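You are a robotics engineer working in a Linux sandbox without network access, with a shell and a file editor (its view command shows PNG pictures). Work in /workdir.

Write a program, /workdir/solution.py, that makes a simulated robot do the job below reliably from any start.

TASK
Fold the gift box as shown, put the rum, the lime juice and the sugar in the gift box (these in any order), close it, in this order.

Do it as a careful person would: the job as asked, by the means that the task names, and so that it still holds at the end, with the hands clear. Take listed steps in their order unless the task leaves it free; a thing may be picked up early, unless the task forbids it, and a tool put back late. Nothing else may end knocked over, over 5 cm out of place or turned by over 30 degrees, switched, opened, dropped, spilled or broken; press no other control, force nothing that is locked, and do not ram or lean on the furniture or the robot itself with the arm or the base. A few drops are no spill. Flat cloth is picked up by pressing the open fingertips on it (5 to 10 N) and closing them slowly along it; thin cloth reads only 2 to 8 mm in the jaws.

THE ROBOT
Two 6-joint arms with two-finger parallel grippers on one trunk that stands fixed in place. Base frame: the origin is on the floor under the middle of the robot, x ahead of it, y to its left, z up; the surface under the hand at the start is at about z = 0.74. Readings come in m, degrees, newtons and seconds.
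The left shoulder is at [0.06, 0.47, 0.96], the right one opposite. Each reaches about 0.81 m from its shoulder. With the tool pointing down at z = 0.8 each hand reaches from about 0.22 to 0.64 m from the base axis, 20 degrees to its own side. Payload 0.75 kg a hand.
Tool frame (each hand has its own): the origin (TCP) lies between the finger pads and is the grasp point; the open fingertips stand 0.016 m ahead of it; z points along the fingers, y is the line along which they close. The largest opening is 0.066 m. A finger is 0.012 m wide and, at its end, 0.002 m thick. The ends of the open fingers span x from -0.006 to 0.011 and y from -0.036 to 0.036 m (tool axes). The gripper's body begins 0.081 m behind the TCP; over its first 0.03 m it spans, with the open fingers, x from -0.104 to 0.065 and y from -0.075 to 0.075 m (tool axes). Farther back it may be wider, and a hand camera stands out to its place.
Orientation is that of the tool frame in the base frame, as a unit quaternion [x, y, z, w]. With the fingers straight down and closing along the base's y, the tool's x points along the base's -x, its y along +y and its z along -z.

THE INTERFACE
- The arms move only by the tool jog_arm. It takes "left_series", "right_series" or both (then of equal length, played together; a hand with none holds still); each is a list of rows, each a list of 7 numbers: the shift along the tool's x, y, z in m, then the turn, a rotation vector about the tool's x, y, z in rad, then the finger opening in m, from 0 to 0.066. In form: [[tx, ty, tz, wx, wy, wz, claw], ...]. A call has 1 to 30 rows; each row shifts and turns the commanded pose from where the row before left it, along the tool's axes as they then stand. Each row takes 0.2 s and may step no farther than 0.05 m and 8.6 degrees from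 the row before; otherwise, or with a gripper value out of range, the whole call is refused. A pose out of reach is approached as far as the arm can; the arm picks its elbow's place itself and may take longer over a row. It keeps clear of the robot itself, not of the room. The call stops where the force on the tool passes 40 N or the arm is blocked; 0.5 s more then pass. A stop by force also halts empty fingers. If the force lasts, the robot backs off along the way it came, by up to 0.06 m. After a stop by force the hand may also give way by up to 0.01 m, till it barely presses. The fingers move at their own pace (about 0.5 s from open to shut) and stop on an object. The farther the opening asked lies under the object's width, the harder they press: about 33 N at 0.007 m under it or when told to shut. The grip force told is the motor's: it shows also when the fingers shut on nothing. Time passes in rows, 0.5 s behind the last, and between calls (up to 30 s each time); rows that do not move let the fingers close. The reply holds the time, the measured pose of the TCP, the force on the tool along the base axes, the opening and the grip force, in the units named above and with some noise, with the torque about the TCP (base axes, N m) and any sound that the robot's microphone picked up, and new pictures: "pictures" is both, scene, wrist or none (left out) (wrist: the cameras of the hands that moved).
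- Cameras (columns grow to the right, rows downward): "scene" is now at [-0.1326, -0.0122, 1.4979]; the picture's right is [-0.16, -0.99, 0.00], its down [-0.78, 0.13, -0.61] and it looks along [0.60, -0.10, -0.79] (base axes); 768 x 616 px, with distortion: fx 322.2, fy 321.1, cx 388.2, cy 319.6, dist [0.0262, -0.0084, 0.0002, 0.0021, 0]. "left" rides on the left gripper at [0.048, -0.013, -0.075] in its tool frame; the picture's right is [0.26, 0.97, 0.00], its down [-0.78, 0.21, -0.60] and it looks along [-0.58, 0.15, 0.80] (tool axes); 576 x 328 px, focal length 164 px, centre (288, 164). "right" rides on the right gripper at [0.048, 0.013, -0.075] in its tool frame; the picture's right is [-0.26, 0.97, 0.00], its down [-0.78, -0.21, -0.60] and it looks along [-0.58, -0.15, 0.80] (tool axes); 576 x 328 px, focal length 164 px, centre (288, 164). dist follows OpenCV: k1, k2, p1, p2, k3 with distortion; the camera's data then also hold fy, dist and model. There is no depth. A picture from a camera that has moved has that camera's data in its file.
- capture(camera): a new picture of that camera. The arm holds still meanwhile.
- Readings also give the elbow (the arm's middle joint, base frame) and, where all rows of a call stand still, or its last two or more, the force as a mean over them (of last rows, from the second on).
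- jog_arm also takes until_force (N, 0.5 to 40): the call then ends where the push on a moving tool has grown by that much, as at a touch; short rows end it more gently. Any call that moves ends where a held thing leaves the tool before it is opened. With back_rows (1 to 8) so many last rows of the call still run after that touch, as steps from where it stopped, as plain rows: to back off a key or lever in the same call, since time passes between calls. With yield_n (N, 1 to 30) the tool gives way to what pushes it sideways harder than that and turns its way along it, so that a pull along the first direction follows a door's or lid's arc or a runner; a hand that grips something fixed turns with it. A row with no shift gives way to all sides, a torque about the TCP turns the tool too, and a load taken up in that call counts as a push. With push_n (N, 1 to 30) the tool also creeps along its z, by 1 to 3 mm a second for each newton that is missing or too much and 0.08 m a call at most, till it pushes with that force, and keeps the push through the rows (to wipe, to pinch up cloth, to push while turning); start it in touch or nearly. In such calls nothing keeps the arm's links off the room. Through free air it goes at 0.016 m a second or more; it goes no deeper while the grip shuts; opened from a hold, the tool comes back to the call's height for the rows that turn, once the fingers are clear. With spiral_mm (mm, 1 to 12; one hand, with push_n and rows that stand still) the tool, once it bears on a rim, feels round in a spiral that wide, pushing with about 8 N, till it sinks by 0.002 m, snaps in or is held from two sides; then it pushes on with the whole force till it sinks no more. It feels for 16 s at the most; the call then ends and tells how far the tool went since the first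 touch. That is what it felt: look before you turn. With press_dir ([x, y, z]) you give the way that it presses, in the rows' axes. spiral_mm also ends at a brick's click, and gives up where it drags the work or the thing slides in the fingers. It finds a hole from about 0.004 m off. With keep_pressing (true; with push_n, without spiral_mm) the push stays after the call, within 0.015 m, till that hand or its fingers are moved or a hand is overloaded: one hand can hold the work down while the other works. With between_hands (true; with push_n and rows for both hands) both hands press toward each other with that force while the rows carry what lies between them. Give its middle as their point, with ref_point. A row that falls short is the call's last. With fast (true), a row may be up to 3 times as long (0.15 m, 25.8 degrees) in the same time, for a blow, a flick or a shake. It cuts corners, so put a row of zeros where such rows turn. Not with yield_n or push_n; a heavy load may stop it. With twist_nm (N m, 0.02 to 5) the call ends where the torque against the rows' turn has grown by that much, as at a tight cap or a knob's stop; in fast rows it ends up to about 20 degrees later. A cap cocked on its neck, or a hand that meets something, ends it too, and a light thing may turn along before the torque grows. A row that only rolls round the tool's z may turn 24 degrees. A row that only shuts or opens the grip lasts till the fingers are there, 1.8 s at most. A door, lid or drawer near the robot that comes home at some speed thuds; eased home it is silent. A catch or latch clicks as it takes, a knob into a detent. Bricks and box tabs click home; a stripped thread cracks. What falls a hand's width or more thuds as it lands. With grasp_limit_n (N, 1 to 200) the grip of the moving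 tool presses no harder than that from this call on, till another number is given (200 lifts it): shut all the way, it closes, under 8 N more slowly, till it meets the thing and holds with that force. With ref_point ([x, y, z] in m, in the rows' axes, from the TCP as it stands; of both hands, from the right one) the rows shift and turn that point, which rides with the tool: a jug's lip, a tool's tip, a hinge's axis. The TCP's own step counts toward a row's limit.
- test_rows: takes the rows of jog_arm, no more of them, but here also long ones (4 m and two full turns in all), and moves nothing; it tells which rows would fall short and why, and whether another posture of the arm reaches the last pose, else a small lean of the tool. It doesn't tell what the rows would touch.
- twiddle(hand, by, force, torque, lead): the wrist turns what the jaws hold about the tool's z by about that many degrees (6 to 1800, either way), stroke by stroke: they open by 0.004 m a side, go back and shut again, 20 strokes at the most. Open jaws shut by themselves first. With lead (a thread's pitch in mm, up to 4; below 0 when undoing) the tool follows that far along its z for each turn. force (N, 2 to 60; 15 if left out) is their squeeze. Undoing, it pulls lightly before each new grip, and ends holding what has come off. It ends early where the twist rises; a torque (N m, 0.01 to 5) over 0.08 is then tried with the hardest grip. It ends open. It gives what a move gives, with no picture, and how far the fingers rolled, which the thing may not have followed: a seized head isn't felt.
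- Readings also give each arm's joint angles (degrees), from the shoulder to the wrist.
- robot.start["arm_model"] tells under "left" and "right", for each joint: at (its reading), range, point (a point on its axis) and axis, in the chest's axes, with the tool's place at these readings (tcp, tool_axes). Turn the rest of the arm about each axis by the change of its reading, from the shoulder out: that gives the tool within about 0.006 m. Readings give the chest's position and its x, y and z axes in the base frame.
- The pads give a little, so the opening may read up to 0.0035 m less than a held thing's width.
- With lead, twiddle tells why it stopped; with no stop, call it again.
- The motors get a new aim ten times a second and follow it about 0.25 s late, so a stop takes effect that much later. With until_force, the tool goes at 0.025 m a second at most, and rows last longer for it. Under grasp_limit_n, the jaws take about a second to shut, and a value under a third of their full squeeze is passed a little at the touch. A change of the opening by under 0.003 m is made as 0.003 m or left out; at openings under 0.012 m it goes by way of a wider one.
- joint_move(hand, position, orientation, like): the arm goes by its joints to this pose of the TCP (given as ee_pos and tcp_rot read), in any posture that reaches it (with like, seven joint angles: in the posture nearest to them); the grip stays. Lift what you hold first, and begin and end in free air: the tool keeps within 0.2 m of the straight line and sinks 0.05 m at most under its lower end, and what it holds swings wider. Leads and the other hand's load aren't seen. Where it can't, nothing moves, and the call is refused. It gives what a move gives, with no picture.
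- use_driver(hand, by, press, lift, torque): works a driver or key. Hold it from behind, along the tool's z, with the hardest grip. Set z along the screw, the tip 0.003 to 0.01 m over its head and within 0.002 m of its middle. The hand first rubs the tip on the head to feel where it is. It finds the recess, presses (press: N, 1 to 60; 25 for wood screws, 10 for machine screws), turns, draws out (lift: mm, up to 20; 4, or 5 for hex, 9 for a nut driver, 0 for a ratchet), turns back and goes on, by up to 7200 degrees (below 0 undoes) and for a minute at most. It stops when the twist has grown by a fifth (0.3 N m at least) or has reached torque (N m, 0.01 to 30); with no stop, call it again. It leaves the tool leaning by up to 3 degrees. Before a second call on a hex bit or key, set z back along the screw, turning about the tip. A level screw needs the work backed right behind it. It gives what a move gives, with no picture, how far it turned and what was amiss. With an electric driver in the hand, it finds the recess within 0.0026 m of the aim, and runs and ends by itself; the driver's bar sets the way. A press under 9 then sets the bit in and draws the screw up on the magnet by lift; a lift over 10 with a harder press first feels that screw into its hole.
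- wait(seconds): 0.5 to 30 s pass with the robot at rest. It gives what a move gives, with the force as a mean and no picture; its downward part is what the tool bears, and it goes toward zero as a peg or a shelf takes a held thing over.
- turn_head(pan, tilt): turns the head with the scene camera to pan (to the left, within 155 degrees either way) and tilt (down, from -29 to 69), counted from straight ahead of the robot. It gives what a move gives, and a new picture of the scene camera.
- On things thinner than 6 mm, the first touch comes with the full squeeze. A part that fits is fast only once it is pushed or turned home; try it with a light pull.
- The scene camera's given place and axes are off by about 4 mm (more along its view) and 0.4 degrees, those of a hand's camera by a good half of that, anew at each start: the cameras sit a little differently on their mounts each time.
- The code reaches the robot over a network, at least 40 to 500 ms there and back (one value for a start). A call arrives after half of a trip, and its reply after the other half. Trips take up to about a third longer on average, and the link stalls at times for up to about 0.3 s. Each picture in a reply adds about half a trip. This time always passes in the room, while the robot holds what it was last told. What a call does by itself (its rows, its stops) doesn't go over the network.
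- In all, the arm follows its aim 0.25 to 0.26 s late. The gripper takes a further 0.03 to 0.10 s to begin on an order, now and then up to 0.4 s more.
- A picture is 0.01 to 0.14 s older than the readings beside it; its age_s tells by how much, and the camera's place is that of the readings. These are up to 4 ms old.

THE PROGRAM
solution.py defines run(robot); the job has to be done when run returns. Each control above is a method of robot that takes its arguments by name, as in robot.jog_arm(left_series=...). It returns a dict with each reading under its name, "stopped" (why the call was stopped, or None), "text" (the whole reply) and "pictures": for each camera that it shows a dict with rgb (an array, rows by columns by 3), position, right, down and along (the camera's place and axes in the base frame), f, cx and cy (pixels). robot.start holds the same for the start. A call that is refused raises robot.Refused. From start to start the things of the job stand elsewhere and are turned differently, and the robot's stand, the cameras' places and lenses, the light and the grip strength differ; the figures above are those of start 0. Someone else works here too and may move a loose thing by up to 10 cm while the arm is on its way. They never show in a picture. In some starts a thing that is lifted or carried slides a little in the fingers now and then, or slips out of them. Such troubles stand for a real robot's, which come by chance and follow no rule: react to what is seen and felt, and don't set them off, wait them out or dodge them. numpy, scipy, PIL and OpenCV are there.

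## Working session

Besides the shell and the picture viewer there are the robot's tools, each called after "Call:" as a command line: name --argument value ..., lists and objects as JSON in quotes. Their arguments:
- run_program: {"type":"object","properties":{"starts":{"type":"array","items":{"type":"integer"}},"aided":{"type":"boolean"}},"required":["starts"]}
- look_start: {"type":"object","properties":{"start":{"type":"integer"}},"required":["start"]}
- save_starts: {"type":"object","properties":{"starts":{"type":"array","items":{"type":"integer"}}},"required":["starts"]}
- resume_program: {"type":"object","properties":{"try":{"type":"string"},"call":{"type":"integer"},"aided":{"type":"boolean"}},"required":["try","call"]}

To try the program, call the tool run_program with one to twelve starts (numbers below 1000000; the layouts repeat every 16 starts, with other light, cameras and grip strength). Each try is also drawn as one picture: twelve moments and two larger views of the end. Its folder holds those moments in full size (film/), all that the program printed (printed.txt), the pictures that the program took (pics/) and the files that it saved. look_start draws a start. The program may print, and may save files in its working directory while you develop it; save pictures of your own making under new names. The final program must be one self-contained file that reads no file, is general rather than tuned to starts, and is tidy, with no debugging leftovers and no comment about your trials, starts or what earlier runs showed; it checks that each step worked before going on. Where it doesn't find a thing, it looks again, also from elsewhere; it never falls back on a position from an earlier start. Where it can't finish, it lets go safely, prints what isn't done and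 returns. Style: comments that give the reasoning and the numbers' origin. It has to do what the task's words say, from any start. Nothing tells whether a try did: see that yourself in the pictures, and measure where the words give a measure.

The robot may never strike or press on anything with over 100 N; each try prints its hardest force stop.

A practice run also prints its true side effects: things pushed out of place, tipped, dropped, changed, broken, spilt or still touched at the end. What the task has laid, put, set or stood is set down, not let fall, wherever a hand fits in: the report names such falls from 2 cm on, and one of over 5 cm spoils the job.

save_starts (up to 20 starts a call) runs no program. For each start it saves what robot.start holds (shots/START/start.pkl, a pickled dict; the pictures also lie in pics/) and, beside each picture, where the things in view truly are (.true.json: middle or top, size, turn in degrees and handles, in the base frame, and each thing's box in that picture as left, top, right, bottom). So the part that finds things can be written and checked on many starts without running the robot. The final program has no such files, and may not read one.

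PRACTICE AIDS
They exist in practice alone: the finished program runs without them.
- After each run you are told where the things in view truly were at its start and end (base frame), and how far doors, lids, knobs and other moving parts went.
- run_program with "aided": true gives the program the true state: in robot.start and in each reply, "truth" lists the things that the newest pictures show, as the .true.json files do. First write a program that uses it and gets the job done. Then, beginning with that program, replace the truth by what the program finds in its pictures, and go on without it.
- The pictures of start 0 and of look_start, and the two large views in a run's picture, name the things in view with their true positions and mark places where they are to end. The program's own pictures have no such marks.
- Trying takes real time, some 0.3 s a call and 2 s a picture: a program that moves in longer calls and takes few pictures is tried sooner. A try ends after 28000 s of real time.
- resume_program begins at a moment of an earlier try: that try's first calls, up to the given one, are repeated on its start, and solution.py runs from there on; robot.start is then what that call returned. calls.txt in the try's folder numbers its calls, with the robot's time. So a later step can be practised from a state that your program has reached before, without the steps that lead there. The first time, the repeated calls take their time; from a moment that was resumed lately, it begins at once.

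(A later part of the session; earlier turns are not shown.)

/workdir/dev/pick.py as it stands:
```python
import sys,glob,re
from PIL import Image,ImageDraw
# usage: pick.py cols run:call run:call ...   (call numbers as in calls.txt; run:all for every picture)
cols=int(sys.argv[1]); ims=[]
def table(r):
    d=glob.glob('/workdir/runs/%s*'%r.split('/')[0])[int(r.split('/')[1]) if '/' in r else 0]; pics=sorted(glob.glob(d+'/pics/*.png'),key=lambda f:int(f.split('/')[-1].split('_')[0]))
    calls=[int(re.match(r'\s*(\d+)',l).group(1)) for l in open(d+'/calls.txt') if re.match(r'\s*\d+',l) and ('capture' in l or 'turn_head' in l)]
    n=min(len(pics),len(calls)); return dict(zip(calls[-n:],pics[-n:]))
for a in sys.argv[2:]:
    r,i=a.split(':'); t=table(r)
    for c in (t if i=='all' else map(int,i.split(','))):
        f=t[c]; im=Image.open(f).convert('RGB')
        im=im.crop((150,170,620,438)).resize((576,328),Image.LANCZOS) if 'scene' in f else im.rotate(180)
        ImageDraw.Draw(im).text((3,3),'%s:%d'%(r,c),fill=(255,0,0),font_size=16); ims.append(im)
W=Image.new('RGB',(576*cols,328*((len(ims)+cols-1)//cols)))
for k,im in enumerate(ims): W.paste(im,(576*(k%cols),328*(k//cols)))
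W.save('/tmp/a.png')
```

Call:
run_program --starts '[0,2,9]' --aided true

```text
start 0: the program ran to its end; ended at 563 s after 302 calls; force stops 0; side effects: none; picture: runs/081_start0/film.png
truly, at the start (base frame, m): gift box middle [0.375, -0.069, 0.741], turned -167.0 degrees; rum middle [0.313, 0.324, 0.751], turned 140.0 degrees; gift box inside top [0.375, -0.071, 0.743], turned -167.0 degrees; lime juice middle [0.274, -0.44, 0.75], turned -178.0 degrees; sugar middle [0.512, -0.509, 0.751], turned -35.0 degrees; gift box front wall middle [0.347, 0.051, 0.741], turned to -0.0 degrees (shut 90.0, open 0.0); gift box wall top middle [0.34, 0.08, 0.741], turned to -0.0 degrees (shut 90.0, open 0.0); gift box inner wall middle [0.334, 0.108, 0.741], turned to -0.0 degrees (shut 90.0, open 0.0); gift box left front ear middle [0.462, 0.076, 0.741], turned to -0.0 degrees (shut 90.0, open 0.0); gift box right front ear middle [0.232, 0.023, 0.741], turned to -0.0 degrees (shut 90.0, open 0.0); gift box lid flap middle [0.454, -0.415, 0.741], turned to 0.0 degrees (shut 90.0, open 0.0); gift box left side middle [0.49, -0.043, 0.741], turned to 0.0 degrees (shut 90.0, open 0.0); gift box right side middle [0.259, -0.096, 0.741], turned to 0.0 degrees (shut 90.0, open 0.0); gift box right lid wing middle [0.324, -0.332, 0.741], turned to 0.0 degrees (shut 90.0, open 0.0); gift box lid middle [0.429, -0.305, 0.741], turned to 0.0 degrees (shut 90.0, open 0.0); gift box back wall middle [0.402, -0.19, 0.741], turned to -0.0 degrees (shut 90.0, open 0.0)
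truly, at the end (base frame, m): gift box middle [0.391, 0.062, 0.741], turned -179.0 degrees; rum middle [0.322, 0.439, 0.751], turned 140.0 degrees; gift box inside top [0.391, 0.06, 0.743], turned -179.0 degrees; lime juice middle [0.319, -0.516, 0.75], turned -178.0 degrees; sugar middle [0.512, -0.509, 0.751], turned -35.0 degrees; gift box lid flap middle [0.399, -0.293, 0.742], turned to 0.3 degrees (shut 90.0, open 0.0); gift box inner wall middle [0.387, 0.244, 0.742], turned to -0.0 degrees (shut 90.0, open 0.0); gift box wall top middle [0.388, 0.215, 0.742], turned to 0.4 degrees (shut 90.0, open 0.0); gift box right front ear middle [0.276, 0.182, 0.757], turned to 0.1 degrees (shut 90.0, open 0.0); gift box right lid wing middle [0.289, -0.185, 0.742], turned to 0.2 degrees (shut 90.0, open 0.0); gift box front wall middle [0.388, 0.185, 0.742], turned to 0.0 degrees (shut 90.0, open 0.0); gift box lid middle [0.397, -0.179, 0.742], turned to -0.0 degrees (shut 90.0, open 0.0); gift box left front ear middle [0.506, 0.187, 0.742], turned to 0.0 degrees (shut 90.0, open 0.0); gift box left lid wing middle [0.505, -0.18, 0.742], turned to 0.2 degrees (shut 90.0, open 0.0); gift box right back ear middle [0.281, -0.063, 0.757], turned to 0.4 degrees (shut 90.0, open 0.0); gift box right side middle [0.278, 0.059, 0.757], turned to 36.3 degrees (shut 90.0, open 0.0)
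truly, parts that move: gift box front wall turns from 90 (shut) to 0 (open) degrees: -0 at the start, -0.1 to 0.1 on the way, 0 at the end; gift box wall top turns from 90 (shut) to 0 (open) degrees: -0 at the start, -0 to 0.5 on the way, 0.4 at the end; gift box inner wall turns from 90 (shut) to 0 (open) degrees: -0 at the start, -0 to -0 on the way, -0 at the end; gift box left front ear turns from 90 (shut) to 0 (open) degrees: -0 at the start, -0 to -0 on the way, 0 at the end; gift box right front ear turns from 90 (shut) to 0 (open) degrees: -0 at the start, -0 to 0.1 on the way, 0.1 at the end; gift box lid flap turns from 90 (shut) to 0 (open) degrees: 0 at the start, 0 to 0.4 on the way, 0.3 at the end; gift box left side turns from 90 (shut) to 0 (open) degrees: 0 at the start, 0 to 0.2 on the way, 0.2 at the end; gift box right side turns from 90 (shut) to 0 (open) degrees: 0 at the start, -0.1 to 77.2 on the way, 36.3 at the end
fold the near side: the side's edge slipped from the finger
fold the near side: the side's edge slipped from the finger
fold the near side: the side's edge slipped from the finger
fold the near side: the side's edge slipped from the finger
fold the near side: the side's edge slipped from the finger
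GAVE UP 3 fold the near side

start 2: the program ran to its end; ended at 595 s after 311 calls; force stops 0; side effects: none; picture: runs/081_start2/film.png
truly, at the start (base frame, m): gift box middle [0.467, 0.046, 0.741], turned -170.0 degrees; rum middle [0.461, 0.421, 0.751], turned 130.0 degrees; gift box inside top [0.467, 0.044, 0.743], turned -170.0 degrees; lime juice middle [0.501, -0.428, 0.75], turned -160.0 degrees; sugar middle [0.352, -0.358, 0.751], turned 93.0 degrees; gift box right front ear middle [0.329, 0.146, 0.741], turned to -0.0 degrees (shut 90.0, open 0.0); gift box right lid wing middle [0.403, -0.214, 0.741], turned to 0.0 degrees (shut 90.0, open 0.0); gift box right side middle [0.351, 0.025, 0.741], turned to 0.0 degrees (shut 90.0, open 0.0); gift box right back ear middle [0.372, -0.096, 0.741], turned to 0.0 degrees (shut 90.0, open 0.0); gift box lid middle [0.509, -0.192, 0.741], turned to 0.0 degrees (shut 90.0, open 0.0); gift box front wall middle [0.446, 0.167, 0.741], turned to -0.0 degrees (shut 90.0, open 0.0); gift box wall top middle [0.44, 0.196, 0.741], turned to -0.0 degrees (shut 90.0, open 0.0); gift box inner wall middle [0.435, 0.225, 0.741], turned to -0.0 degrees (shut 90.0, open 0.0); gift box lid flap middle [0.528, -0.304, 0.741], turned to 0.0 degrees (shut 90.0, open 0.0); gift box back wall middle [0.488, -0.076, 0.741], turned to -0.0 degrees (shut 90.0, open 0.0); gift box left lid wing middle [0.616, -0.177, 0.741], turned to 0.0 degrees (shut 90.0, open 0.0)
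truly, at the end (base frame, m): gift box middle [0.421, 0.071, 0.741], turned 180.0 degrees; rum middle [0.457, 0.437, 0.751], turned 131.0 degrees; gift box inside top [0.421, 0.07, 0.743], turned 180.0 degrees; lime juice middle [0.501, -0.481, 0.75], turned -162.0 degrees; sugar middle [0.347, -0.442, 0.751], turned 93.0 degrees; gift box lid flap middle [0.42, -0.283, 0.742], turned to 0.5 degrees (shut 90.0, open 0.0); gift box inner wall middle [0.422, 0.254, 0.742], turned to -0.2 degrees (shut 90.0, open 0.0); gift box right front ear middle [0.307, 0.194, 0.756], turned to -0.4 degrees (shut 90.0, open 0.0); gift box wall top middle [0.421, 0.225, 0.742], turned to 0.2 degrees (shut 90.0, open 0.0); gift box front wall middle [0.421, 0.195, 0.742], turned to 0.0 degrees (shut 90.0, open 0.0); gift box right lid wing middle [0.312, -0.173, 0.742], turned to 0.1 degrees (shut 90.0, open 0.0); gift box lid middle [0.42, -0.17, 0.742], turned to -1.4 degrees (shut 90.0, open 0.0); gift box left front ear middle [0.539, 0.194, 0.742], turned to 0.1 degrees (shut 90.0, open 0.0); gift box left lid wing middle [0.528, -0.174, 0.742], turned to 0.1 degrees (shut 90.0, open 0.0); gift box right side middle [0.307, 0.072, 0.756], turned to 32.6 degrees (shut 90.0, open 0.0); gift box right back ear middle [0.307, -0.051, 0.757], turned to 2.4 degrees (shut 90.0, open 0.0)
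truly, parts that move: gift box right front ear turns from 90 (shut) to 0 (open) degrees: -0 at the start, -0.4 to 0.1 on the way, -0.4 at the end; gift box right lid wing turns from 90 (shut) to 0 (open) degrees: 0 at the start, 0 to 0.1 on the way, 0.1 at the end; gift box right side turns from 90 (shut) to 0 (open) degrees: 0 at the start, 0 to 68.4 on the way, 32.6 at the end; gift box right back ear turns from 90 (shut) to 0 (open) degrees: 0 at the start, 0 to 15.2 on the way, 2.4 at the end; gift box lid turns from 90 (shut) to 0 (open) degrees: 0 at the start, -1.7 to 4.6 on the way, -1.4 at the end; gift box front wall turns from 90 (shut) to 0 (open) degrees: -0 at the start, -0.1 to 0.1 on the way, 0 at the end; gift box wall top turns from 90 (shut) to 0 (open) degrees: -0 at the start, -0 to 0.4 on the way, 0.2 at the end; gift box inner wall turns from 90 (shut) to 0 (open) degrees: -0 at the start, -0.4 to -0 on the way, -0.2 at the end
fold the near side: the side's edge slipped from the finger
fold the near side: the side's edge slipped from the finger
fold the near side: the side's edge slipped from the finger
fold the near side: the side's edge slipped from the finger
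fold the near side: the side's edge slipped from the finger
GAVE UP 3 fold the near side

start 9: the program ran to its end; ended at 938 s after 489 calls; force stops 2, the hardest at 40 N; side effects: none; picture: runs/081_start9/film.png
truly, at the start (base frame, m): gift box middle [0.406, 0.096, 0.741], turned 180.0 degrees; rum middle [0.667, 0.404, 0.751], turned 123.0 degrees; gift box inside top [0.405, 0.094, 0.743], turned 180.0 degrees; lime juice middle [0.609, -0.444, 0.75], turned 69.0 degrees; sugar middle [0.325, -0.393, 0.751], turned -136.0 degrees; gift box front wall middle [0.406, 0.219, 0.741], turned to -0.0 degrees (shut 90.0, open 0.0); gift box wall top middle [0.407, 0.249, 0.741], turned to -0.0 degrees (shut 90.0, open 0.0); gift box right front ear middle [0.288, 0.219, 0.741], turned to -0.0 degrees (shut 90.0, open 0.0); gift box inner wall middle [0.407, 0.278, 0.741], turned to -0.0 degrees (shut 90.0, open 0.0); gift box right side middle [0.287, 0.097, 0.741], turned to 0.0 degrees (shut 90.0, open 0.0); gift box left front ear middle [0.524, 0.217, 0.741], turned to -0.0 degrees (shut 90.0, open 0.0); gift box right lid wing middle [0.296, -0.148, 0.741], turned to 0.0 degrees (shut 90.0, open 0.0); gift box left side middle [0.524, 0.095, 0.741], turned to 0.0 degrees (shut 90.0, open 0.0); gift box lid middle [0.404, -0.145, 0.741], turned to 0.0 degrees (shut 90.0, open 0.0); gift box right back ear middle [0.287, -0.026, 0.741], turned to 0.0 degrees (shut 90.0, open 0.0); gift box back wall middle [0.405, -0.027, 0.741], turned to -0.0 degrees (shut 90.0, open 0.0)
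truly, at the end (base frame, m): gift box middle [0.369, 0.066, 0.741], turned 179.0 degrees; rum middle [0.667, 0.404, 0.751], turned 123.0 degrees; gift box inside top [0.369, 0.065, 0.743], turned 179.0 degrees; lime juice middle [0.609, -0.444, 0.75], turned 69.0 degrees; sugar middle [0.314, -0.457, 0.751], turned -135.0 degrees; gift box lid flap middle [0.363, -0.288, 0.742], turned to 0.2 degrees (shut 90.0, open 0.0); gift box wall top middle [0.371, 0.217, 0.754], turned to 46.3 degrees (shut 90.0, open 0.0); gift box inner wall middle [0.371, 0.193, 0.753], turned to 130.9 degrees (shut 90.0, open 0.0); gift box right front ear middle [0.301, 0.165, 0.774], turned to 81.3 degrees (shut 90.0, open 0.0); gift box front wall middle [0.371, 0.189, 0.746], turned to 10.8 degrees (shut 90.0, open 0.0); gift box left front ear middle [0.441, 0.166, 0.774], turned to 75.2 degrees (shut 90.0, open 0.0); gift box lid middle [0.365, -0.175, 0.742], turned to -0.0 degrees (shut 90.0, open 0.0); gift box right lid wing middle [0.257, -0.177, 0.742], turned to 1.1 degrees (shut 90.0, open 0.0); gift box left lid wing middle [0.473, -0.18, 0.742], turned to 0.7 degrees (shut 90.0, open 0.0); gift box right side middle [0.271, 0.068, 0.767], turned to 76.8 degrees (shut 90.0, open 0.0); gift box left side middle [0.467, 0.065, 0.767], turned to 75.1 degrees (shut 90.0, open 0.0)
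truly, parts that move: gift box front wall turns from 90 (shut) to 0 (open) degrees: -0 at the start, -0.1 to 90.5 on the way, 10.8 at the end; gift box wall top turns from 90 (shut) to 0 (open) degrees: -0 at the start, -0 to 60 on the way, 46.3 at the end; gift box right front ear turns from 90 (shut) to 0 (open) degrees: -0 at the start, -75 to 134.6 on the way, 81.3 at the end; gift box inner wall turns from 90 (shut) to 0 (open) degrees: -0 at the start, -0 to 146 on the way, 130.9 at the end; gift box right side turns from 90 (shut) to 0 (open) degrees: 0 at the start, 0 to 160.1 on the way, 76.8 at the end; gift box left front ear turns from 90 (shut) to 0 (open) degrees: -0 at the start, -26.1 to 142 on the way, 75.2 at the end; gift box right lid wing turns from 90 (shut) to 0 (open) degrees: 0 at the start, 0 to 1.4 on the way, 1.1 at the end; gift box left side turns from 90 (shut) to 0 (open) degrees: 0 at the start, 0 to 146 on the way, 75.1 at the end
fold the near side: the side's edge slipped from the finger
fold the front wall: the tabs didn't click home
fold the front wall: stopped in row 3 (left hand): the force on the tool passed its limit at 40 N (the reading
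fold the front wall: stopped in row 4 (left hand): the force on the tool passed its limit at 40 N (the reading
fold the front wall: the inner wall isn't between the fingers
fold the front wall: the inner wall isn't between the fingers
GAVE UP 7 fold the front wall
```

```bash
cd /workdir; for s in 0 2; do echo "#### $s"; sed -n '/== 3/,$p' runs/081_start$s/log.txt | cut -c1-150 | grep -v "FAILED [lr]" | head -36; done; echo "#### 9"; sed -n '/== 3/,$p' runs/081_start9/log.txt | cut -c1-170 | grep -v -E "FAILED [lr]|inner \[|outer|slid \[" | head -100
```

```text
#### 0
== 3 fold the near side
      look #94 scene 345 348 1.2 True err [3.1 1.8] -0.0 | box(394 64 742 y2 t0) | est/true 
   after slide  #95 t179 
      look #102 left 57 69 0.4 True err [3.1 1.6] -0.3 | box(394 65 741 y2 t0) | est/true 
      inner [-83.8  74.3   4. ] [-145.1   75.8    3.2]
      outer [-92.   78.3   7.2] [-152.7   78.8    0.6]
      slid [-83.5  74.8   6.8] [-145.4   75.6    0.6]
      set [-84.7  75.9   3.4] [-145.6   75.8    0.5] 2.7 -0.01 [-5.5  5.5 19.3]
      shut [-84.9  76.    3.3] [-145.5   76.     0.5] 60.7
      width left 60.7
      rolled [-84.9  75.8   3.8] [-143.3   75.9   17.2] [-5.5  7.6 20.6]
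      width left 59.9
      rolled [-87.2  76.3   4.6] [-124.6   76.3   23.3] [ 1.2  3.4 14. ]
      width left 41.8
      width left 41.8
!! fold the near side: the side's edge slipped from the finger
   FAILED #118 t223 nS5
      look #129 scene 344 348 0.8 True err [4.4 1.3] -0.2 | box(393 61 741 y2 t0) | est/true 
      look #143 scene 344 348 0.9 True err [5.  1.6] -0.6 | box(393 69 742 y2 t0) | est/true 
   after slide  #144 t271 
      look #151 left 58 71 0.7 True err [1.9 1.6] -1.0 | box(394 70 741 y2 t0) | est/true 
      inner [-84.6  75.9   3.6] [-144.8   77.     2.9]
      outer [-91.7  77.2   7. ] [-152.    77.6    0.5]
      slid [-83.2  73.3   6.9] [-144.6   73.5    0.6]
      set [-83.9  73.9   3.3] [-144.4   73.7    0.4] 2.8 0.03 [-4.5  5.6 21.9]
      shut [-84.1  74.    3.3] [-144.2   73.7    0.5] 60.2
      width left 60.2
      rolled [-84.5  74.1   3.6] [-142.1   73.7   17.1] [-4.6  7.6 23.9]
      width left 59.2
      rolled [-84.2  74.    4. ] [-135.5   73.8   30.2] [-6.2 10.8 27.9]
      width left 57.6
      rolled [-90.2  73.7   4.7] [-128.4   74.2   39.1] [-10.9  13.2  29.4]
      width left 51.4
!! fold the near side: the side's edge slipped from the finger
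   FAILED #170 t321 nS22 box(393 69 741 y2 t0)
      look #181 scene 279 348 0.5 True err [4.1 1.6] -0.6 | box(392 65 741 y2 t0) | est/true nS 0/22
#### 2
== 3 fold the near side
      look #113 scene 307 310 1.2 True err [ 3.3 -0.2] 0.1 | box(426 71 742 y2 t0) | est/true 
   after slide  #114 t220 
      look #121 left 22 61 0.8 False err [ 2.3 -2.2] 0.1 | box(427 73 741 y2 t0) | est/true 
      look #122 scene 252 294 0.4 True err [ 3.2 -1.2] 0.1 |  | est/true 
      inner [-85.8  76.1   2.5] [-146.3   77.1    2.3]
      outer [-92.3  77.3   2.4] [-152.6   78.    -4.3]
      slid [-85.2  74.7   2.7] [-146.1   75.5   -3.6]
      set [-85.3  74.6   2.3] [-146.4   75.3   -4.3] 6.0 -0.26 [ 5.8 -8.7 18.1]
      set [-85.3  74.6   2.3] [-146.5   75.4   -4. ] 6.0 0.00 [-5.3  4.1 14.5]
      shut [-85.5  74.8   2. ] [-146.3   76.2   -4.3] 61.2
      width left 61.2
      rolled [-85.3  74.6   2.2] [-145.2   75.6   12.3] [-4.3  3.9 19.8]
      width left 60.7
      rolled [-89.6  76.1   3. ] [-126.8   76.2   19.2] [ 0.8  3.1 15.8]
      width left 40.5
      width left 40.5
!! fold the near side: the side's edge slipped from the finger
   FAILED #139 t268 box(426 72 741 y1 t0)
      look #150 scene 302 306 0.4 True err [ 3.8 -0.7] 0.8 | box(425 70 741 y1 t0) | est/true 
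   after slide  #151 t288 
      look #158 left 26 57 0.7 False err [ 2.7 -1.7] 0.8 | box(426 71 741 y1 t0) | est/true 
      look #159 scene 239 276 0.3 True err [ 3.5 -1.1] 0.8 |  | est/true 
      inner [-84.8  75.7   2.3] [-145.8   76.4    2.1]
      outer [-92.9  78.5   1.9] [-153.6   79.    -4.5]
      slid [-84.7  78.1   2.4] [-145.6   78.1   -3.6]
      set [-85.   78.2   2.2] [-146.    78.6   -5.1] 6.2 -0.68 [  6.4 -10.6  10.8]
      set [-85.1  78.    2.1] [-146.2   79.    -4.3] 6.2 0.20 [-3.7  1.6 14.5]
      shut [-85.2  78.1   1.9] [-145.8   79.3   -4.5] 61.0
      width left 61.0
      rolled [-85.1  77.8   2.1] [-144.2   78.9   12.4] [-4.3  4.4 22.7]
      width left 60.0
      rolled [-85.2  78.    2.7] [-138.5   78.9   26.3] [-6.4  6.9 29.3]
      width left 58.3
      rolled [-93.8  78.5   3.1] [-132.8   78.9   34.3] [-12.9  10.3  31.2]
      width left 50.0
#### 9
== 3 fold the near side
      look #73 scene 343 351 0.9 True err [4.7 1.8] -0.2 | box(398 78 742 y0 t0) | est/true 
   after slide  #74 t132 
      look #81 left 58 64 0.5 True err [2.9 0.4] -0.6 | box(399 79 741 y0 t0) | est/true 
      set [-84.3  75.5   2.7] [-145.5   75.8    0.2] 1.9 -0.42 [-5.7  2.8 19.1]
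      set [-84.2  75.6   2.7] [-145.7   75.9    0.8] 1.9 0.16 [-6.5  5.  17.9]
      shut [-84.4  75.6   2.7] [-145.6   76.2    0.4] 61.3
      width left 61.3
      rolled [-85.7  76.8   2.8] [-130.3   77.    13.6] [ 2.9  2.9 16.1]
      width left 45.9
      width left 45.9
      width left 45.9
!! fold the near side: the side's edge slipped from the finger
   FAILED #99 t178 box(398 78 741 y-1 t0)
      look #110 scene 342 351 0.5 True err [5.5 2.5] 0.6 | box(396 74 742 y-1 t0) | est/true 
   after slide  #111 t196 
      look #118 left 55 60 0.4 True err [2.7 0.4] 0.3 | box(398 76 741 y-1 t0) | est/true 
      set [-84.6  74.8   2.3] [-145.    75.3    0. ] 2.1 -0.06 [-9.3  6.4 24.7]
      shut [-84.7  74.7   2.3] [-144.8   75.4   -0.2] 60.2
      width left 60.2
      rolled [-84.3  75.6   2.5] [-142.    76.4   16.6] [-6.5  8.5 27.4]
      width left 59.4
      rolled [-84.6  76.2   2.4] [-135.3   76.7   29.3] [-7.7 10.  30.2]
      width left 57.4
      rolled [-89.9  76.9   2.9] [-128.4   77.3   38. ] [-13.7  13.6  33.5]
      width left 52.1
   after pinch -1 12 15 #137 t245 nS19 box(397 75 741 y-1 t0)
      look #141 left 86 94 0.7 True err [3.7 0.3] 0.2 |  | est/true 
   after sweep left 168 8 0 #149 t272 nFE-37 fBE2 nBE-37 nS88 box(398 74 741 y-1 t0)
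      look #151 left 88 100 1.0 True err [3.9 2.2] 0.3 |  | est/true nBE -25/-37
   end #152 t273 
== 4 fold the far side
      look #167 scene 384 396 1.2 True err [4.9 2.7] 0.6 | box(365 81 742 y-1 t0) | est/true 
   after slide  #168 t307 
      look #175 left 140 178 1.0 True err [3.3 3. ] 0.7 | box(366 82 741 y-1 t0) | est/true 
      set [80.6 74.8  1.9] [142.2  74.5  -0.7] 2.2 -0.24 [ 15.9 -10.3  10.8]
      shut [80.6 74.6  1.8] [141.9  74.4  -1. ] 61.3
      width left 61.3
      rolled [80.2 74.3  2.9] [139.1  74.2  16.9] [ 14.8 -12.1  10.9]
      width left 60.5
      rolled [80.3 73.6  3.2] [132.4  73.7  30.4] [ 12.7 -13.   10.9]
      width left 58.8
      rolled [82.2 73.9  3.9] [123.4  73.3  40.2] [10.  -9.1 19.8]
      width left 54.9
   after pinch 1 9 12 #192 t352 fS20 box(364 81 741 y0 t0)
      look #197 left 143 173 1.4 True err [3.1 4.6] 0.4 |  | est/true 
   after sweep left 168 10 20 #205 t385 fFE-10 fBE-10 fS82 box(361 81 741 y1 t0)
      look #207 left 100 117 1.1 True err [3.3 3.7] -0.1 |  | est/true fFE -25/-10 fBE -25/-10
   end #208 t387 
== 5 tuck the front ears
   after slide  #209 t387 
      look #218 left 300 377 1.6 True err [3.7 4.8] 0.0 | box(360 80 741 y1 t0) | est/true 
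      width left 3.1
      width left 3.4
   after tuck_ear 1 1 #226 t429 fFE75 box(360 79 741 y0 t0)
      look #228 left 184 259 1.3 True err [3.6 2.6] 0.9 |  | est/true 
      width left 2.8
      width left 3.1
   after tuck_ear -1 1 #236 t455 nFE72 nS86 box(360 78 741 y0 t0)
   end #237 t455 
== 6 tuck the back ears
   after slide  #238 t455 
      look #247 right 112 130 2.1 True err [3.9 1.9] 0.1 | box(359 75 741 y0 t0) | est/true 
      width right 3.6
      width right 4.5
   after tuck_ear 1 -1 #255 t501 fBE75
      look #257 right 167 215 1.2 True err [3.7 4.9] 0.2 |  | est/true 
      width right 3.4
      width right 2.8
   after tuck_ear -1 -1 #265 t525 nBE76 nS88 box(359 75 742 y0 t0)
   end #266 t525 
== 7 fold the front wall
   after slide  #267 t525 
      look #274 left 111 142 1.0 True err [1.6 1.6] 0.5 | box(358 77 742 y0 t0) | est/true 
      look #277 right 73 117 0.8 True err [2.8 2.7] 0.6 |  | est/true 
      width right 1.7
      width left 8.1
      width left 8.1
      width left 8.1
!! fold the front wall: the tabs didn't click home
   FAILED #315 t619 FW52 WT34 IW72 fFE81 nFE85 box(359 78 741 y2 t0)
      look #324 scene 240 362 0.9 True err [2.5 1.7] 0.1 |  | est/true FW 90/52 WT 82/34 IW 99/72 fS 90/82
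   after slide  #325 t631 
      look #328 left 111 152 1.0 True err [4.  3.8] -0.6 |  | est/true FW 90/52 WT 82/34 IW 99/72 fS 90/82
      look #331 right 73 135 1.1 True err [1.1 2.7] 0.4 |  | est/true FW 90/52 WT 82/34 IW 99/72 fS 90/82
      width right 1.7
      STOP 345 stopped in row 3 (left hand): the force on the tool passed its limit at 40 N (the readings
!! fold the front wall: stopped in row 3 (left hand): the force on the tool passed its limit at 40 N (the readings are from after the stop); the commanded pose is now the
   FAILED #346 t674 FW68 WT40 IW79 fS92 nS91 box(358 77 741 y2 t0)
      look #358 scene 241 360 0.4 True err [3.  1.9] -0.2 | FW52 WT34 IW72 fS82 nS88 box(357 84 742 y2 t0) | est/true FW 90/52 WT 82/34 IW 99/72 fS 90/82
      STOP 367 stopped in row 4 (left hand): the force on the tool passed its limit at 40 N (the readings
!! fold the front wall: stopped in row 4 (left hand): the force on the tool passed its limit at 40 N (the readings are from after the stop); the commanded pose is now the
   FAILED #368 t713 FW34 fFE75 nFE76 box(356 49 742 y0 t0)
      look #378 scene 240 325 0.6 True err [3.  1.5] 0.7 |  | est/true FW 90/34 WT 82/34 IW 99/71 fFE 90/75 nFE 90/76
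      look #392 scene 237 369 1.5 True err [3.  2.8] 0.5 | FW9 WT40 IW136 fFE78 box(357 51 742 y0 t0) | est/true FW 90/9 WT 82/40 IW 99/136 fFE 90/78 nFE 90/76
      look #406 scene 234 366 0.6 True err [2.9 2.3] -0.2 | fS75 nS75 box(357 63 742 y1 t0) | est/true FW 90/8 WT 82/40 IW 99/136 fFE 90/77 nFE 90/75 fS 90/75 nS 90/75
   after slide  #407 t789 
      look #410 left 72 146 1.5 True err [6.4 1.6] -1.3 |  | est/true FW 90/8 WT 82/40 IW 99/136 fFE 90/77 nFE 90/75 fS 90/75 nS 90/75
      look #413 right 46 119 0.6 False err [6.4 1.6] -1.3 |  | est/true FW 90/8 WT 82/40 IW 99/136 fFE 90/77 nFE 90/75 fS 90/75 nS 90/75
      look #414 scene 192 348 1.2 True err [3.1 2.3] -0.2 |  | est/true FW 90/8 WT 82/40 IW 99/136 fFE 90/77 nFE 90/75 fS 90/75 nS 90/75
```

```bash
cd /workdir; sed -n 216,300p dev/job_v075.py; grep -l "click" runs/0[4-7]*/printed.txt | head; sed -n '/== 7/,/FAILED right/p' runs/081_start9/log.txt | cut -c1-150; sed -n '268,316p' runs/081_start9/calls.txt | cut -c1-200
```

```text
    def take_side(self, hand, su, v, side, lean, depth=16):
        """Grips a standing side by its faces from above and stands it upright."""
        wall, rot = ("far" if su > 0 else "near") + " side", astride(su * U, side, 0, lean)

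        def pose(stand, rise=0):
            return self.at(np.array([su * 91.5, v, 1.5]) + radial(su * U, stand, 53.2 - depth) - rise * rot[:, 2], rot)

        first = inverse(self.eye.box) @ pose(self.eye.angles[wall], 45)
        self.over(hand, first[:3, 3] * 1000, rot, 50, 85)
        self.look(hand)
        self.body.move(hand, [pose(self.eye.angles[wall], 30), pose(self.eye.angles[wall])], 0.01, opening=0.035)
        self.body.grip(hand, 0, 6, grasp_limit_n=200)
        self.body.move(hand, [pose(90)] * 2)
        note('side', self.arms[hand].width * 1000, 1000 * (self.arms[hand].pose - pose(90))[:3, 3])
        return pose(90)

    def front_pose(self, v, z, roll, opening=0.0):
        """The inner finger's tip is at (v, z)."""
        rot = astride(V, 1, roll, 0)
        return self.at(np.array([-10, v, z]) + rot[:, 1] * opening / 2, rot)

    def under_front(self):
        body, hand, pose = self.body, "left", self.front_pose
        self.over(hand, (-10, 228), astride(V, 1, 35, 0), 0, 85)
        body.move(hand, [pose(228, 35, 35)], 0.012)
        self.look(hand)
        body.move(hand, [pose(222, 4, 35)], 0.008)
        held = self.take_side("right", -1, -15, -1, 22)
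        body.move("right", [frame(pos=[0, 0, 0.03]) @ held], 0.006)
        body.move(hand, [pose(212, 3, 35), pose(203, 6, 35)], 0.003)
        body.move("right", [held], 0.005)
        body.press("right", -8 * UP)
        snap(body, '   down', hand)

    def roll_front(self):
        body, hand, pose = self.body, "left", self.front_pose
        roll = lambda a: np.interp(a, [50, 90], [35, 22])
        tip = lambda a: np.array([0, 96.7, 1.5]) + radial(V, a, 111, 4) - np.interp(a, [10, 60, 90], [8, 13, 20]) * radial(V, max(a, 72), 1)
        for part in np.array_split(np.arange(10, 91, 2.5), 3):
            body.move(hand, [pose(*tip(a)[1:], roll(a)) for a in part], push=self.force(-2 * V))
        path = [(84, 92, 22, 0), (70, 86, 22, 20), (60, 74, 22, 48), (56, 60, 22, 48), (58, 47, 18, 44), (64, 35, 10, 36), (73, 24, 4, 27), (80, 18, 0, 20)]
        for v, z, roll, opening in path:
            try:
                body.move(hand, [pose(v, z, roll, opening)], 0.004, opening=opening / 1000)
            except Stop as e:
                note(e)

    def take_front(self):
        """The left hand grips the double front wall."""
        rot = astride(V, 1, 0, 0)
        self.over("left", (0, 93.3), rot, 40, 85)
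        self.look("left")
        self.body.move("left", [self.at([0, 93.3, 14], rot)], 0.01)
        self.body.grip("left", 0, 5, grasp_limit_n=200)
        note('front', self.arms["left"].width * 1000, self.where("left"))

    def carry(self, goal):
        grip = inverse(self.eye.box) @ self.arms["left"].aim
        self.body.move("left", [goal @ grip], 0.01)
        self.eye.place(self.arms["left"].pose @ inverse(grip))

    def on(self, panel, spot, rot, **angles):
        """Pose that rides on a panel, given in the flat blank's coordinates (mm), for these changed angles."""
        angles = {**self.eye.angles, **{name.replace("_", " "): a for name, a in angles.items()}}
        return folded(self.eye.box, angles)[panel] @ frame(rot, np.array(spot, float) / 1000)

    def fold_wing(self, su, upto=115, tilt=0, dwell=2):
        body, hand, wing = self.body, "right", ("far" if su > 0 else "near") + " wing"
        rot = spin(UP, su * tilt) @ np.c_[-U, UP, V]
        pose = lambda a, back=0: self.on(wing, [su * 121, -304 - back, 1.5], rot, **{wing: a})
        body.swing(hand, pose(self.eye.angles[wing], 90), 0.05)
        self.eye.loosen(0.002, 0.01)
        self.eye.look(hand, tries=3)
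        start = self.eye.angles[wing]
        body.move(hand, [pose(start)], 0.012)
        body.grip(hand, 0, 4, grasp_limit_n=200)
        note('wing', self.arms[hand].width * 1000)
        body.move(hand, [pose(a) for a in np.arange(start, upto + 1, 5)])
        body.robot.wait(seconds=dwell)
        snap(body, '   rolled', hand)
        rest = 0.55 * (upto - 12)
        body.move(hand, [pose(a) for a in np.arange(upto, rest, -6)])
        body.grip(hand, 0.03, 2)
        body.move(hand, [pose(rest, 90)], 0.015)
        snap(body, '   free', hand)
runs/057_start9/printed.txt
== 7 fold the front wall
   after slide  #267 t525 
      look #274 left 111 142 1.0 True err [1.6 1.6] 0.5 | box(358 77 742 y0 t0) | est/true 
      look #277 right 73 117 0.8 True err [2.8 2.7] 0.6 |  | est/true 
      width right 1.7
      width left 8.1
      width left 8.1
      width left 8.1
!! fold the front wall: the tabs didn't click home
   FAILED #315 t619 FW52 WT34 IW72 fFE81 nFE85 box(359 78 741 y2 t0)
   FAILED left #316 t619 
      look #324 scene 240 362 0.9 True err [2.5 1.7] 0.1 |  | est/true FW 90/52 WT 82/34 IW 99/72 fS 90/82
   after slide  #325 t631 
      look #328 left 111 152 1.0 True err [4.  3.8] -0.6 |  | est/true FW 90/52 WT 82/34 IW 99/72 fS 90/82
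      look #331 right 73 135 1.1 True err [1.1 2.7] 0.4 |  | est/true FW 90/52 WT 82/34 IW 99/72 fS 90/82
      width right 1.7
      STOP 345 stopped in row 3 (left hand): the force on the tool passed its limit at 40 N (the readings
!! fold the front wall: stopped in row 3 (left hand): the force on the tool passed its limit at 40 N (the readings are from after the stop); the comma
   FAILED #346 t674 FW68 WT40 IW79 fS92 nS91 box(358 77 741 y2 t0)
   FAILED left #347 t674 
   FAILED right #348 t674 
268 527.2 s jog_arm
269 533.8 s jog_arm
270 535.3 s jog_arm
271 537.6 s jog_arm
272 539.4 s jog_arm
273 541.1 s jog_arm
274 541.3 s capture
275 543.2 s jog_arm
276 548.9 s jog_arm
277 549.0 s capture
278 551.5 s jog_arm
279 553.6 s jog_arm
280 554.6 s jog_arm
281 556.3 s jog_arm
282 558.4 s jog_arm
283 560.2 s jog_arm
284 561.7 s jog_arm
285 568.4 s jog_arm
286 569.7 s jog_arm
287 571.3 s jog_arm
288 572.6 s jog_arm
289 574.2 s jog_arm
290 575.7 s jog_arm
291 576.9 s jog_arm
292 578.2 s jog_arm
293 580.0 s jog_arm
294 581.5 s jog_arm
295 583.6 s jog_arm
296 585.0 s jog_arm
297 587.4 s jog_arm
298 588.8 s jog_arm
299 590.9 s jog_arm
300 592.1 s jog_arm
301 594.5 s jog_arm
302 595.3 s jog_arm
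303 597.4 s jog_arm
304 598.6 s jog_arm
305 601.0 s jog_arm
306 601.8 s jog_arm
307 603.9 s jog_arm
308 605.1 s jog_arm
309 607.5 s jog_arm
310 609.3 s jog_arm
311 610.8 s jog_arm
312 612.4 s jog_arm
313 613.5 s jog_arm
314 619.2 s jog_arm
315 619.3 s capture
316 619.5 s capture
```

```bash
cd /workdir; for r in 053 054 055 056 057; do echo "## $r"; cut -c1-190 runs/${r}_start9/printed.txt | head -24; done; grep -n "latch\|88.5" dev/job_v058.py dev/job_v075.py | head; python3 dev/pick.py 2 081_start9:315,316,317 2>&1 | tail -1
```

```text
## 053
   stopped in row 3 (left hand): the held thing left the tool; the commanded pose is now the measured one
   stopped in row 3 (left hand): the held thing left the tool; the commanded pose is now the measured one
   stopped in row 3 (left hand): the held thing left the tool; the commanded pose is now the measured one
down w19.9 g32 [-8.5 84.4 21.6] f[ 1.  -1.9  3.5] #249 box [0.362, 0.088, 0.741] -179.0 t0 FW89 WT96 IW64 fFE90 nFE90 fBE76 nBE75 fS90 nS90
      [88.9, 96.1, 64.0]
CHECKPOINT rolled 249
shut w19.9 g31 [-8.4 84.4 21.5] f[ 1.5 -1.7  2.6] #251 box [0.362, 0.087, 0.741] -179.0 t0 FW89 WT95 IW66 fFE90 nFE90 fBE76 nBE75 fS90 nS90
      [88.9, 94.9, 65.7]
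waited w19.9 g31 [-8.4 84.4 21.5] f[ 1.5 -1.7  2.6] #253 box [0.363, 0.087, 0.742] -179.0 t0 FW89 WT92 IW70 fFE90 nFE90 fBE76 nBE75 fS90 nS90
      [88.9, 92.1, 69.6]
roll8 w13.2 g33 [-7.5 87.3 21.9] f[ 5.1 -7.9  5.2] #255 box [0.363, 0.087, 0.741] -179.0 t0 FW89 WT74 IW98 fFE90 nFE90 fBE76 nBE75 fS88 nS90
      [89.2, 73.7, 98.1]
roll15 w12.6 g33 [-7.4 88.3 22.1] f[ 7.7 -9.   5.3] #257 box [0.363, 0.087, 0.744] -179.0 t2 FW90 WT70 IW106 fFE90 nFE90 fBE76 nBE75 fS88 nS90 BW-2
      [89.5, 69.8, 105.6]
roll0 w9.2 g22 [-7.4 90.2 20.7] f[-7.3  7.1 17.8] #259 box [0.363, 0.088, 0.744] -178.0 t2 FW90 WT69 IW109 fFE90 nFE90 fBE76 nBE75 fS88 nS90 BW-2
      [89.9, 69.4, 109.3]
open w40.3 g0 [-6.6 91.1 20.6] f[-1.2  1.4  0.2] #261 box [0.363, 0.088, 0.744] -178.0 t2 FW90 WT70 IW109 fFE90 nFE90 fBE76 nBE75 fS88 nS90 BW-2
      [89.8, 69.7, 108.7]
 #263 box [0.363, 0.088, 0.744] -178.0 t2 FW90 WT70 IW109 fBE76 nBE75 fS88 nS90 LID-1 BW-2
CHECKPOINT front 263
## 054
time: 529.7
left_ee_pos: [0.3429, 0.182, 0.8337]
left_tcp_rot: [-0.008, 1.0, -0.001, 0.0]
left_contact_force: [-0.1, 0.6, -5.9]
left_wrist_torque: [-0.08, -0.19, -0.03]
left_gripper_width: 0.0403
left_grasp_force: 0.0
left_joint angles: [45.5, 21.7, 0.0, 106.0, 0.1, 52.3, 46.3]
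left_elbow: [0.177, 0.351, 1.217]
right_ee_pos: [0.2726, 0.0644, 0.8601]
right_tcp_rot: [0.707, 0.681, 0.12, -0.15]
right_contact_force: [-1.0, -2.9, -6.7]
right_wrist_torque: [0.22, -0.03, -0.04]
right_gripper_width: 0.0347
right_grasp_force: 0.1
right_joint angles: [64.5, 38.1, 0.0, 74.4, 14.7, 49.2, 148.7]
right_elbow: [0.1598, -0.2612, 1.1599]
right joints allow a turn about the tool's z of: [20.0, -320.0]
chest position: [-0.0001, -0.0001, 0.9601]
chest axes: [[1.0, 0.0, 0.0], [0.0, 1.0, 0.0], [0.0, 0.0, 1.0]]
head pan, tilt: [-4.7, 45.8]
free #266 box [0.363, 0.088, 0.742] -178.0 t0 FW90 WT70 IW109 fFE90 nFE90 fBE76 nBE75 fS88 nS90
above w0.0 g24 [ 0.9 93.3 62.3] f[-4.3  4.1  3.4] #271 box [0.363, 0.088, 0.742] -178.0 t0 FW90 WT70 IW109 fBE76 nBE75 fS88 nS90
touch w0.0 g24 [-0.3 94.3 57.3] f[ 3.  -2.9 13.9] #273 box [0.363, 0.088, 0.742] -178.0 t0 FW90 WT70 IW108 fBE76 nBE75 fS88 nS90
## 055
[[-0.  -1.  -0. ]
 [-0.9  0.   0.4]
 [-0.4  0.  -0.9]]
 #271 box [0.363, 0.088, 0.742] -178.0 t0 FW90 WT70 IW109 nFE90 fBE76 nBE75 fS88 nS90
Traceback (most recent call last):
  File "solution.py", line 853, in run
    b.move('right',[j.at([-40,70,25],rot)],0.01); snap(b,'','right')
    ~~~~~~^^^^^^^^^^^^^^^^^^^^^^^^^^^^^^^^^^^^^^
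  File "solution.py", line 217, in move
    self.play(hand, arm.lead(arm.follow(poses, arm.goal + arm.error), forces), **options)
                             ~~~~~~~~~~^^^^^^^^^^^^^^^^^^^^^^^^^^^^^
  File "solution.py", line 133, in follow
    raise Stop(f"the {self.name} hand can't reach {pose[:3, 3].round(3)}")
<run_path>.Stop: the right hand can't reach [0.3 0.2 0.8]
## 056
roll8 w13.2 g33 [-7.8 87.5 22.4] f[ 4.6 -6.1  4.4] #252 box [0.362, 0.087, 0.741] -179.0 t0 FW89 WT74 IW98 fFE90 nFE90 fBE76 nBE75 fS88 nS90
      [89.1, 74.0, 97.6]
open w25.2 g1 [-8.1 87.4 22.5] f[-1.7 -0.5  1.1] #254 box [0.362, 0.088, 0.742] -178.0 t0 FW88 WT74 IW86 fFE89 nFE90 fBE76 nBE75 fS88 nS90
      [88.3, 74.4, 86.0]
low w8.1 g33 [-10.2  92.5   3.8] f[-4.7  2.9  5.5] #257 box [0.361, 0.09, 0.742] -178.0 t0 FW90 WT70 IW110 fFE90 nFE90 fBE76 nBE75 fS88 nS90
      [90.0, 70.3, 109.8]
waited w8.1 g33 [-10.2  92.5   3.8] f[-4.7  2.9  5.5] #259 box [0.361, 0.09, 0.742] -178.0 t0 FW90 WT70 IW110 fFE90 nFE90 fBE76 nBE75 fS88 nS90
      [90.0, 70.4, 109.7]
roll-5 w8.7 g33 [-11.   93.5   3.6] f[-7.1  5.7  5. ] #261 box [0.361, 0.091, 0.742] -177.0 t0 FW90 WT76 IW105 fFE90 nFE90 fBE76 nBE75 fS89 nS90
      [90.3, 75.7, 104.6]
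open w38.9 g0 [-9.7 96.1  4.4] f[-0.2  3.2  3.5] #263 box [0.361, 0.089, 0.741] -178.0 t0 FW90 WT76 IW103 fFE90 nFE90 fBE76 nBE75 fS89 nS90
      [89.7, 75.9, 103.1]
 #265 box [0.361, 0.089, 0.741] -178.0 t0 FW90 WT76 IW103 fBE76 nBE75 fS89 nS90
CHECKPOINT front 265
## 057
low w8.1 g33 [-8.7 92.3  9.7] f[ 0.5 -0.3  4.1] #269 box [0.361, 0.09, 0.742] -177.0 t0 FW90 WT77 IW103 fBE76 nBE75 fS89 nS90
   SOUND 270 heard: click, click ['heard']
roll -5 w8.7 g33 [-8.7 92.7  9.3] f[-7.3  8.4  2.9] #271 box [0.361, 0.09, 0.742] -177.0 t0 FW90 WT80 IW100 fBE76 nBE75 fS89 nS90
roll -10 w10.1 g33 [-5.8 92.3 12.3] f[-5.  10.7  5.6] #273 box [0.363, 0.089, 0.743] -178.0 t1 FW90 WT81 IW100 fBE76 nBE75 fS89 nS90 BW1
roll -15 w14.0 g33 [-5.4 94.  12.8] f[-4.7 14.3  5.8] #275 box [0.363, 0.089, 0.744] -178.0 t1 FW90 WT81 IW99 fBE76 nBE75 fS89 nS90 BW1
roll -20 w18.5 g33 [-5.3 95.9 12.6] f[-3.1 15.5  6.5] #277 box [0.363, 0.089, 0.744] -178.0 t1 FW90 WT82 IW99 fBE76 nBE75 fS89 nS90 BW2
open w39.5 g0 [-10.5  92.8  11.1] f[-3.6  7.1  4.1] #279 box [0.363, 0.088, 0.742] -178.0 t0 FW90 WT81 IW98 fBE76 nBE75 fS89 nS90
 #281 box [0.362, 0.088, 0.742] -178.0 t0 FW90 WT81 IW98 fBE76 nBE75 fS89 nS90
CHECKPOINT front 281
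KeyError: 317
```

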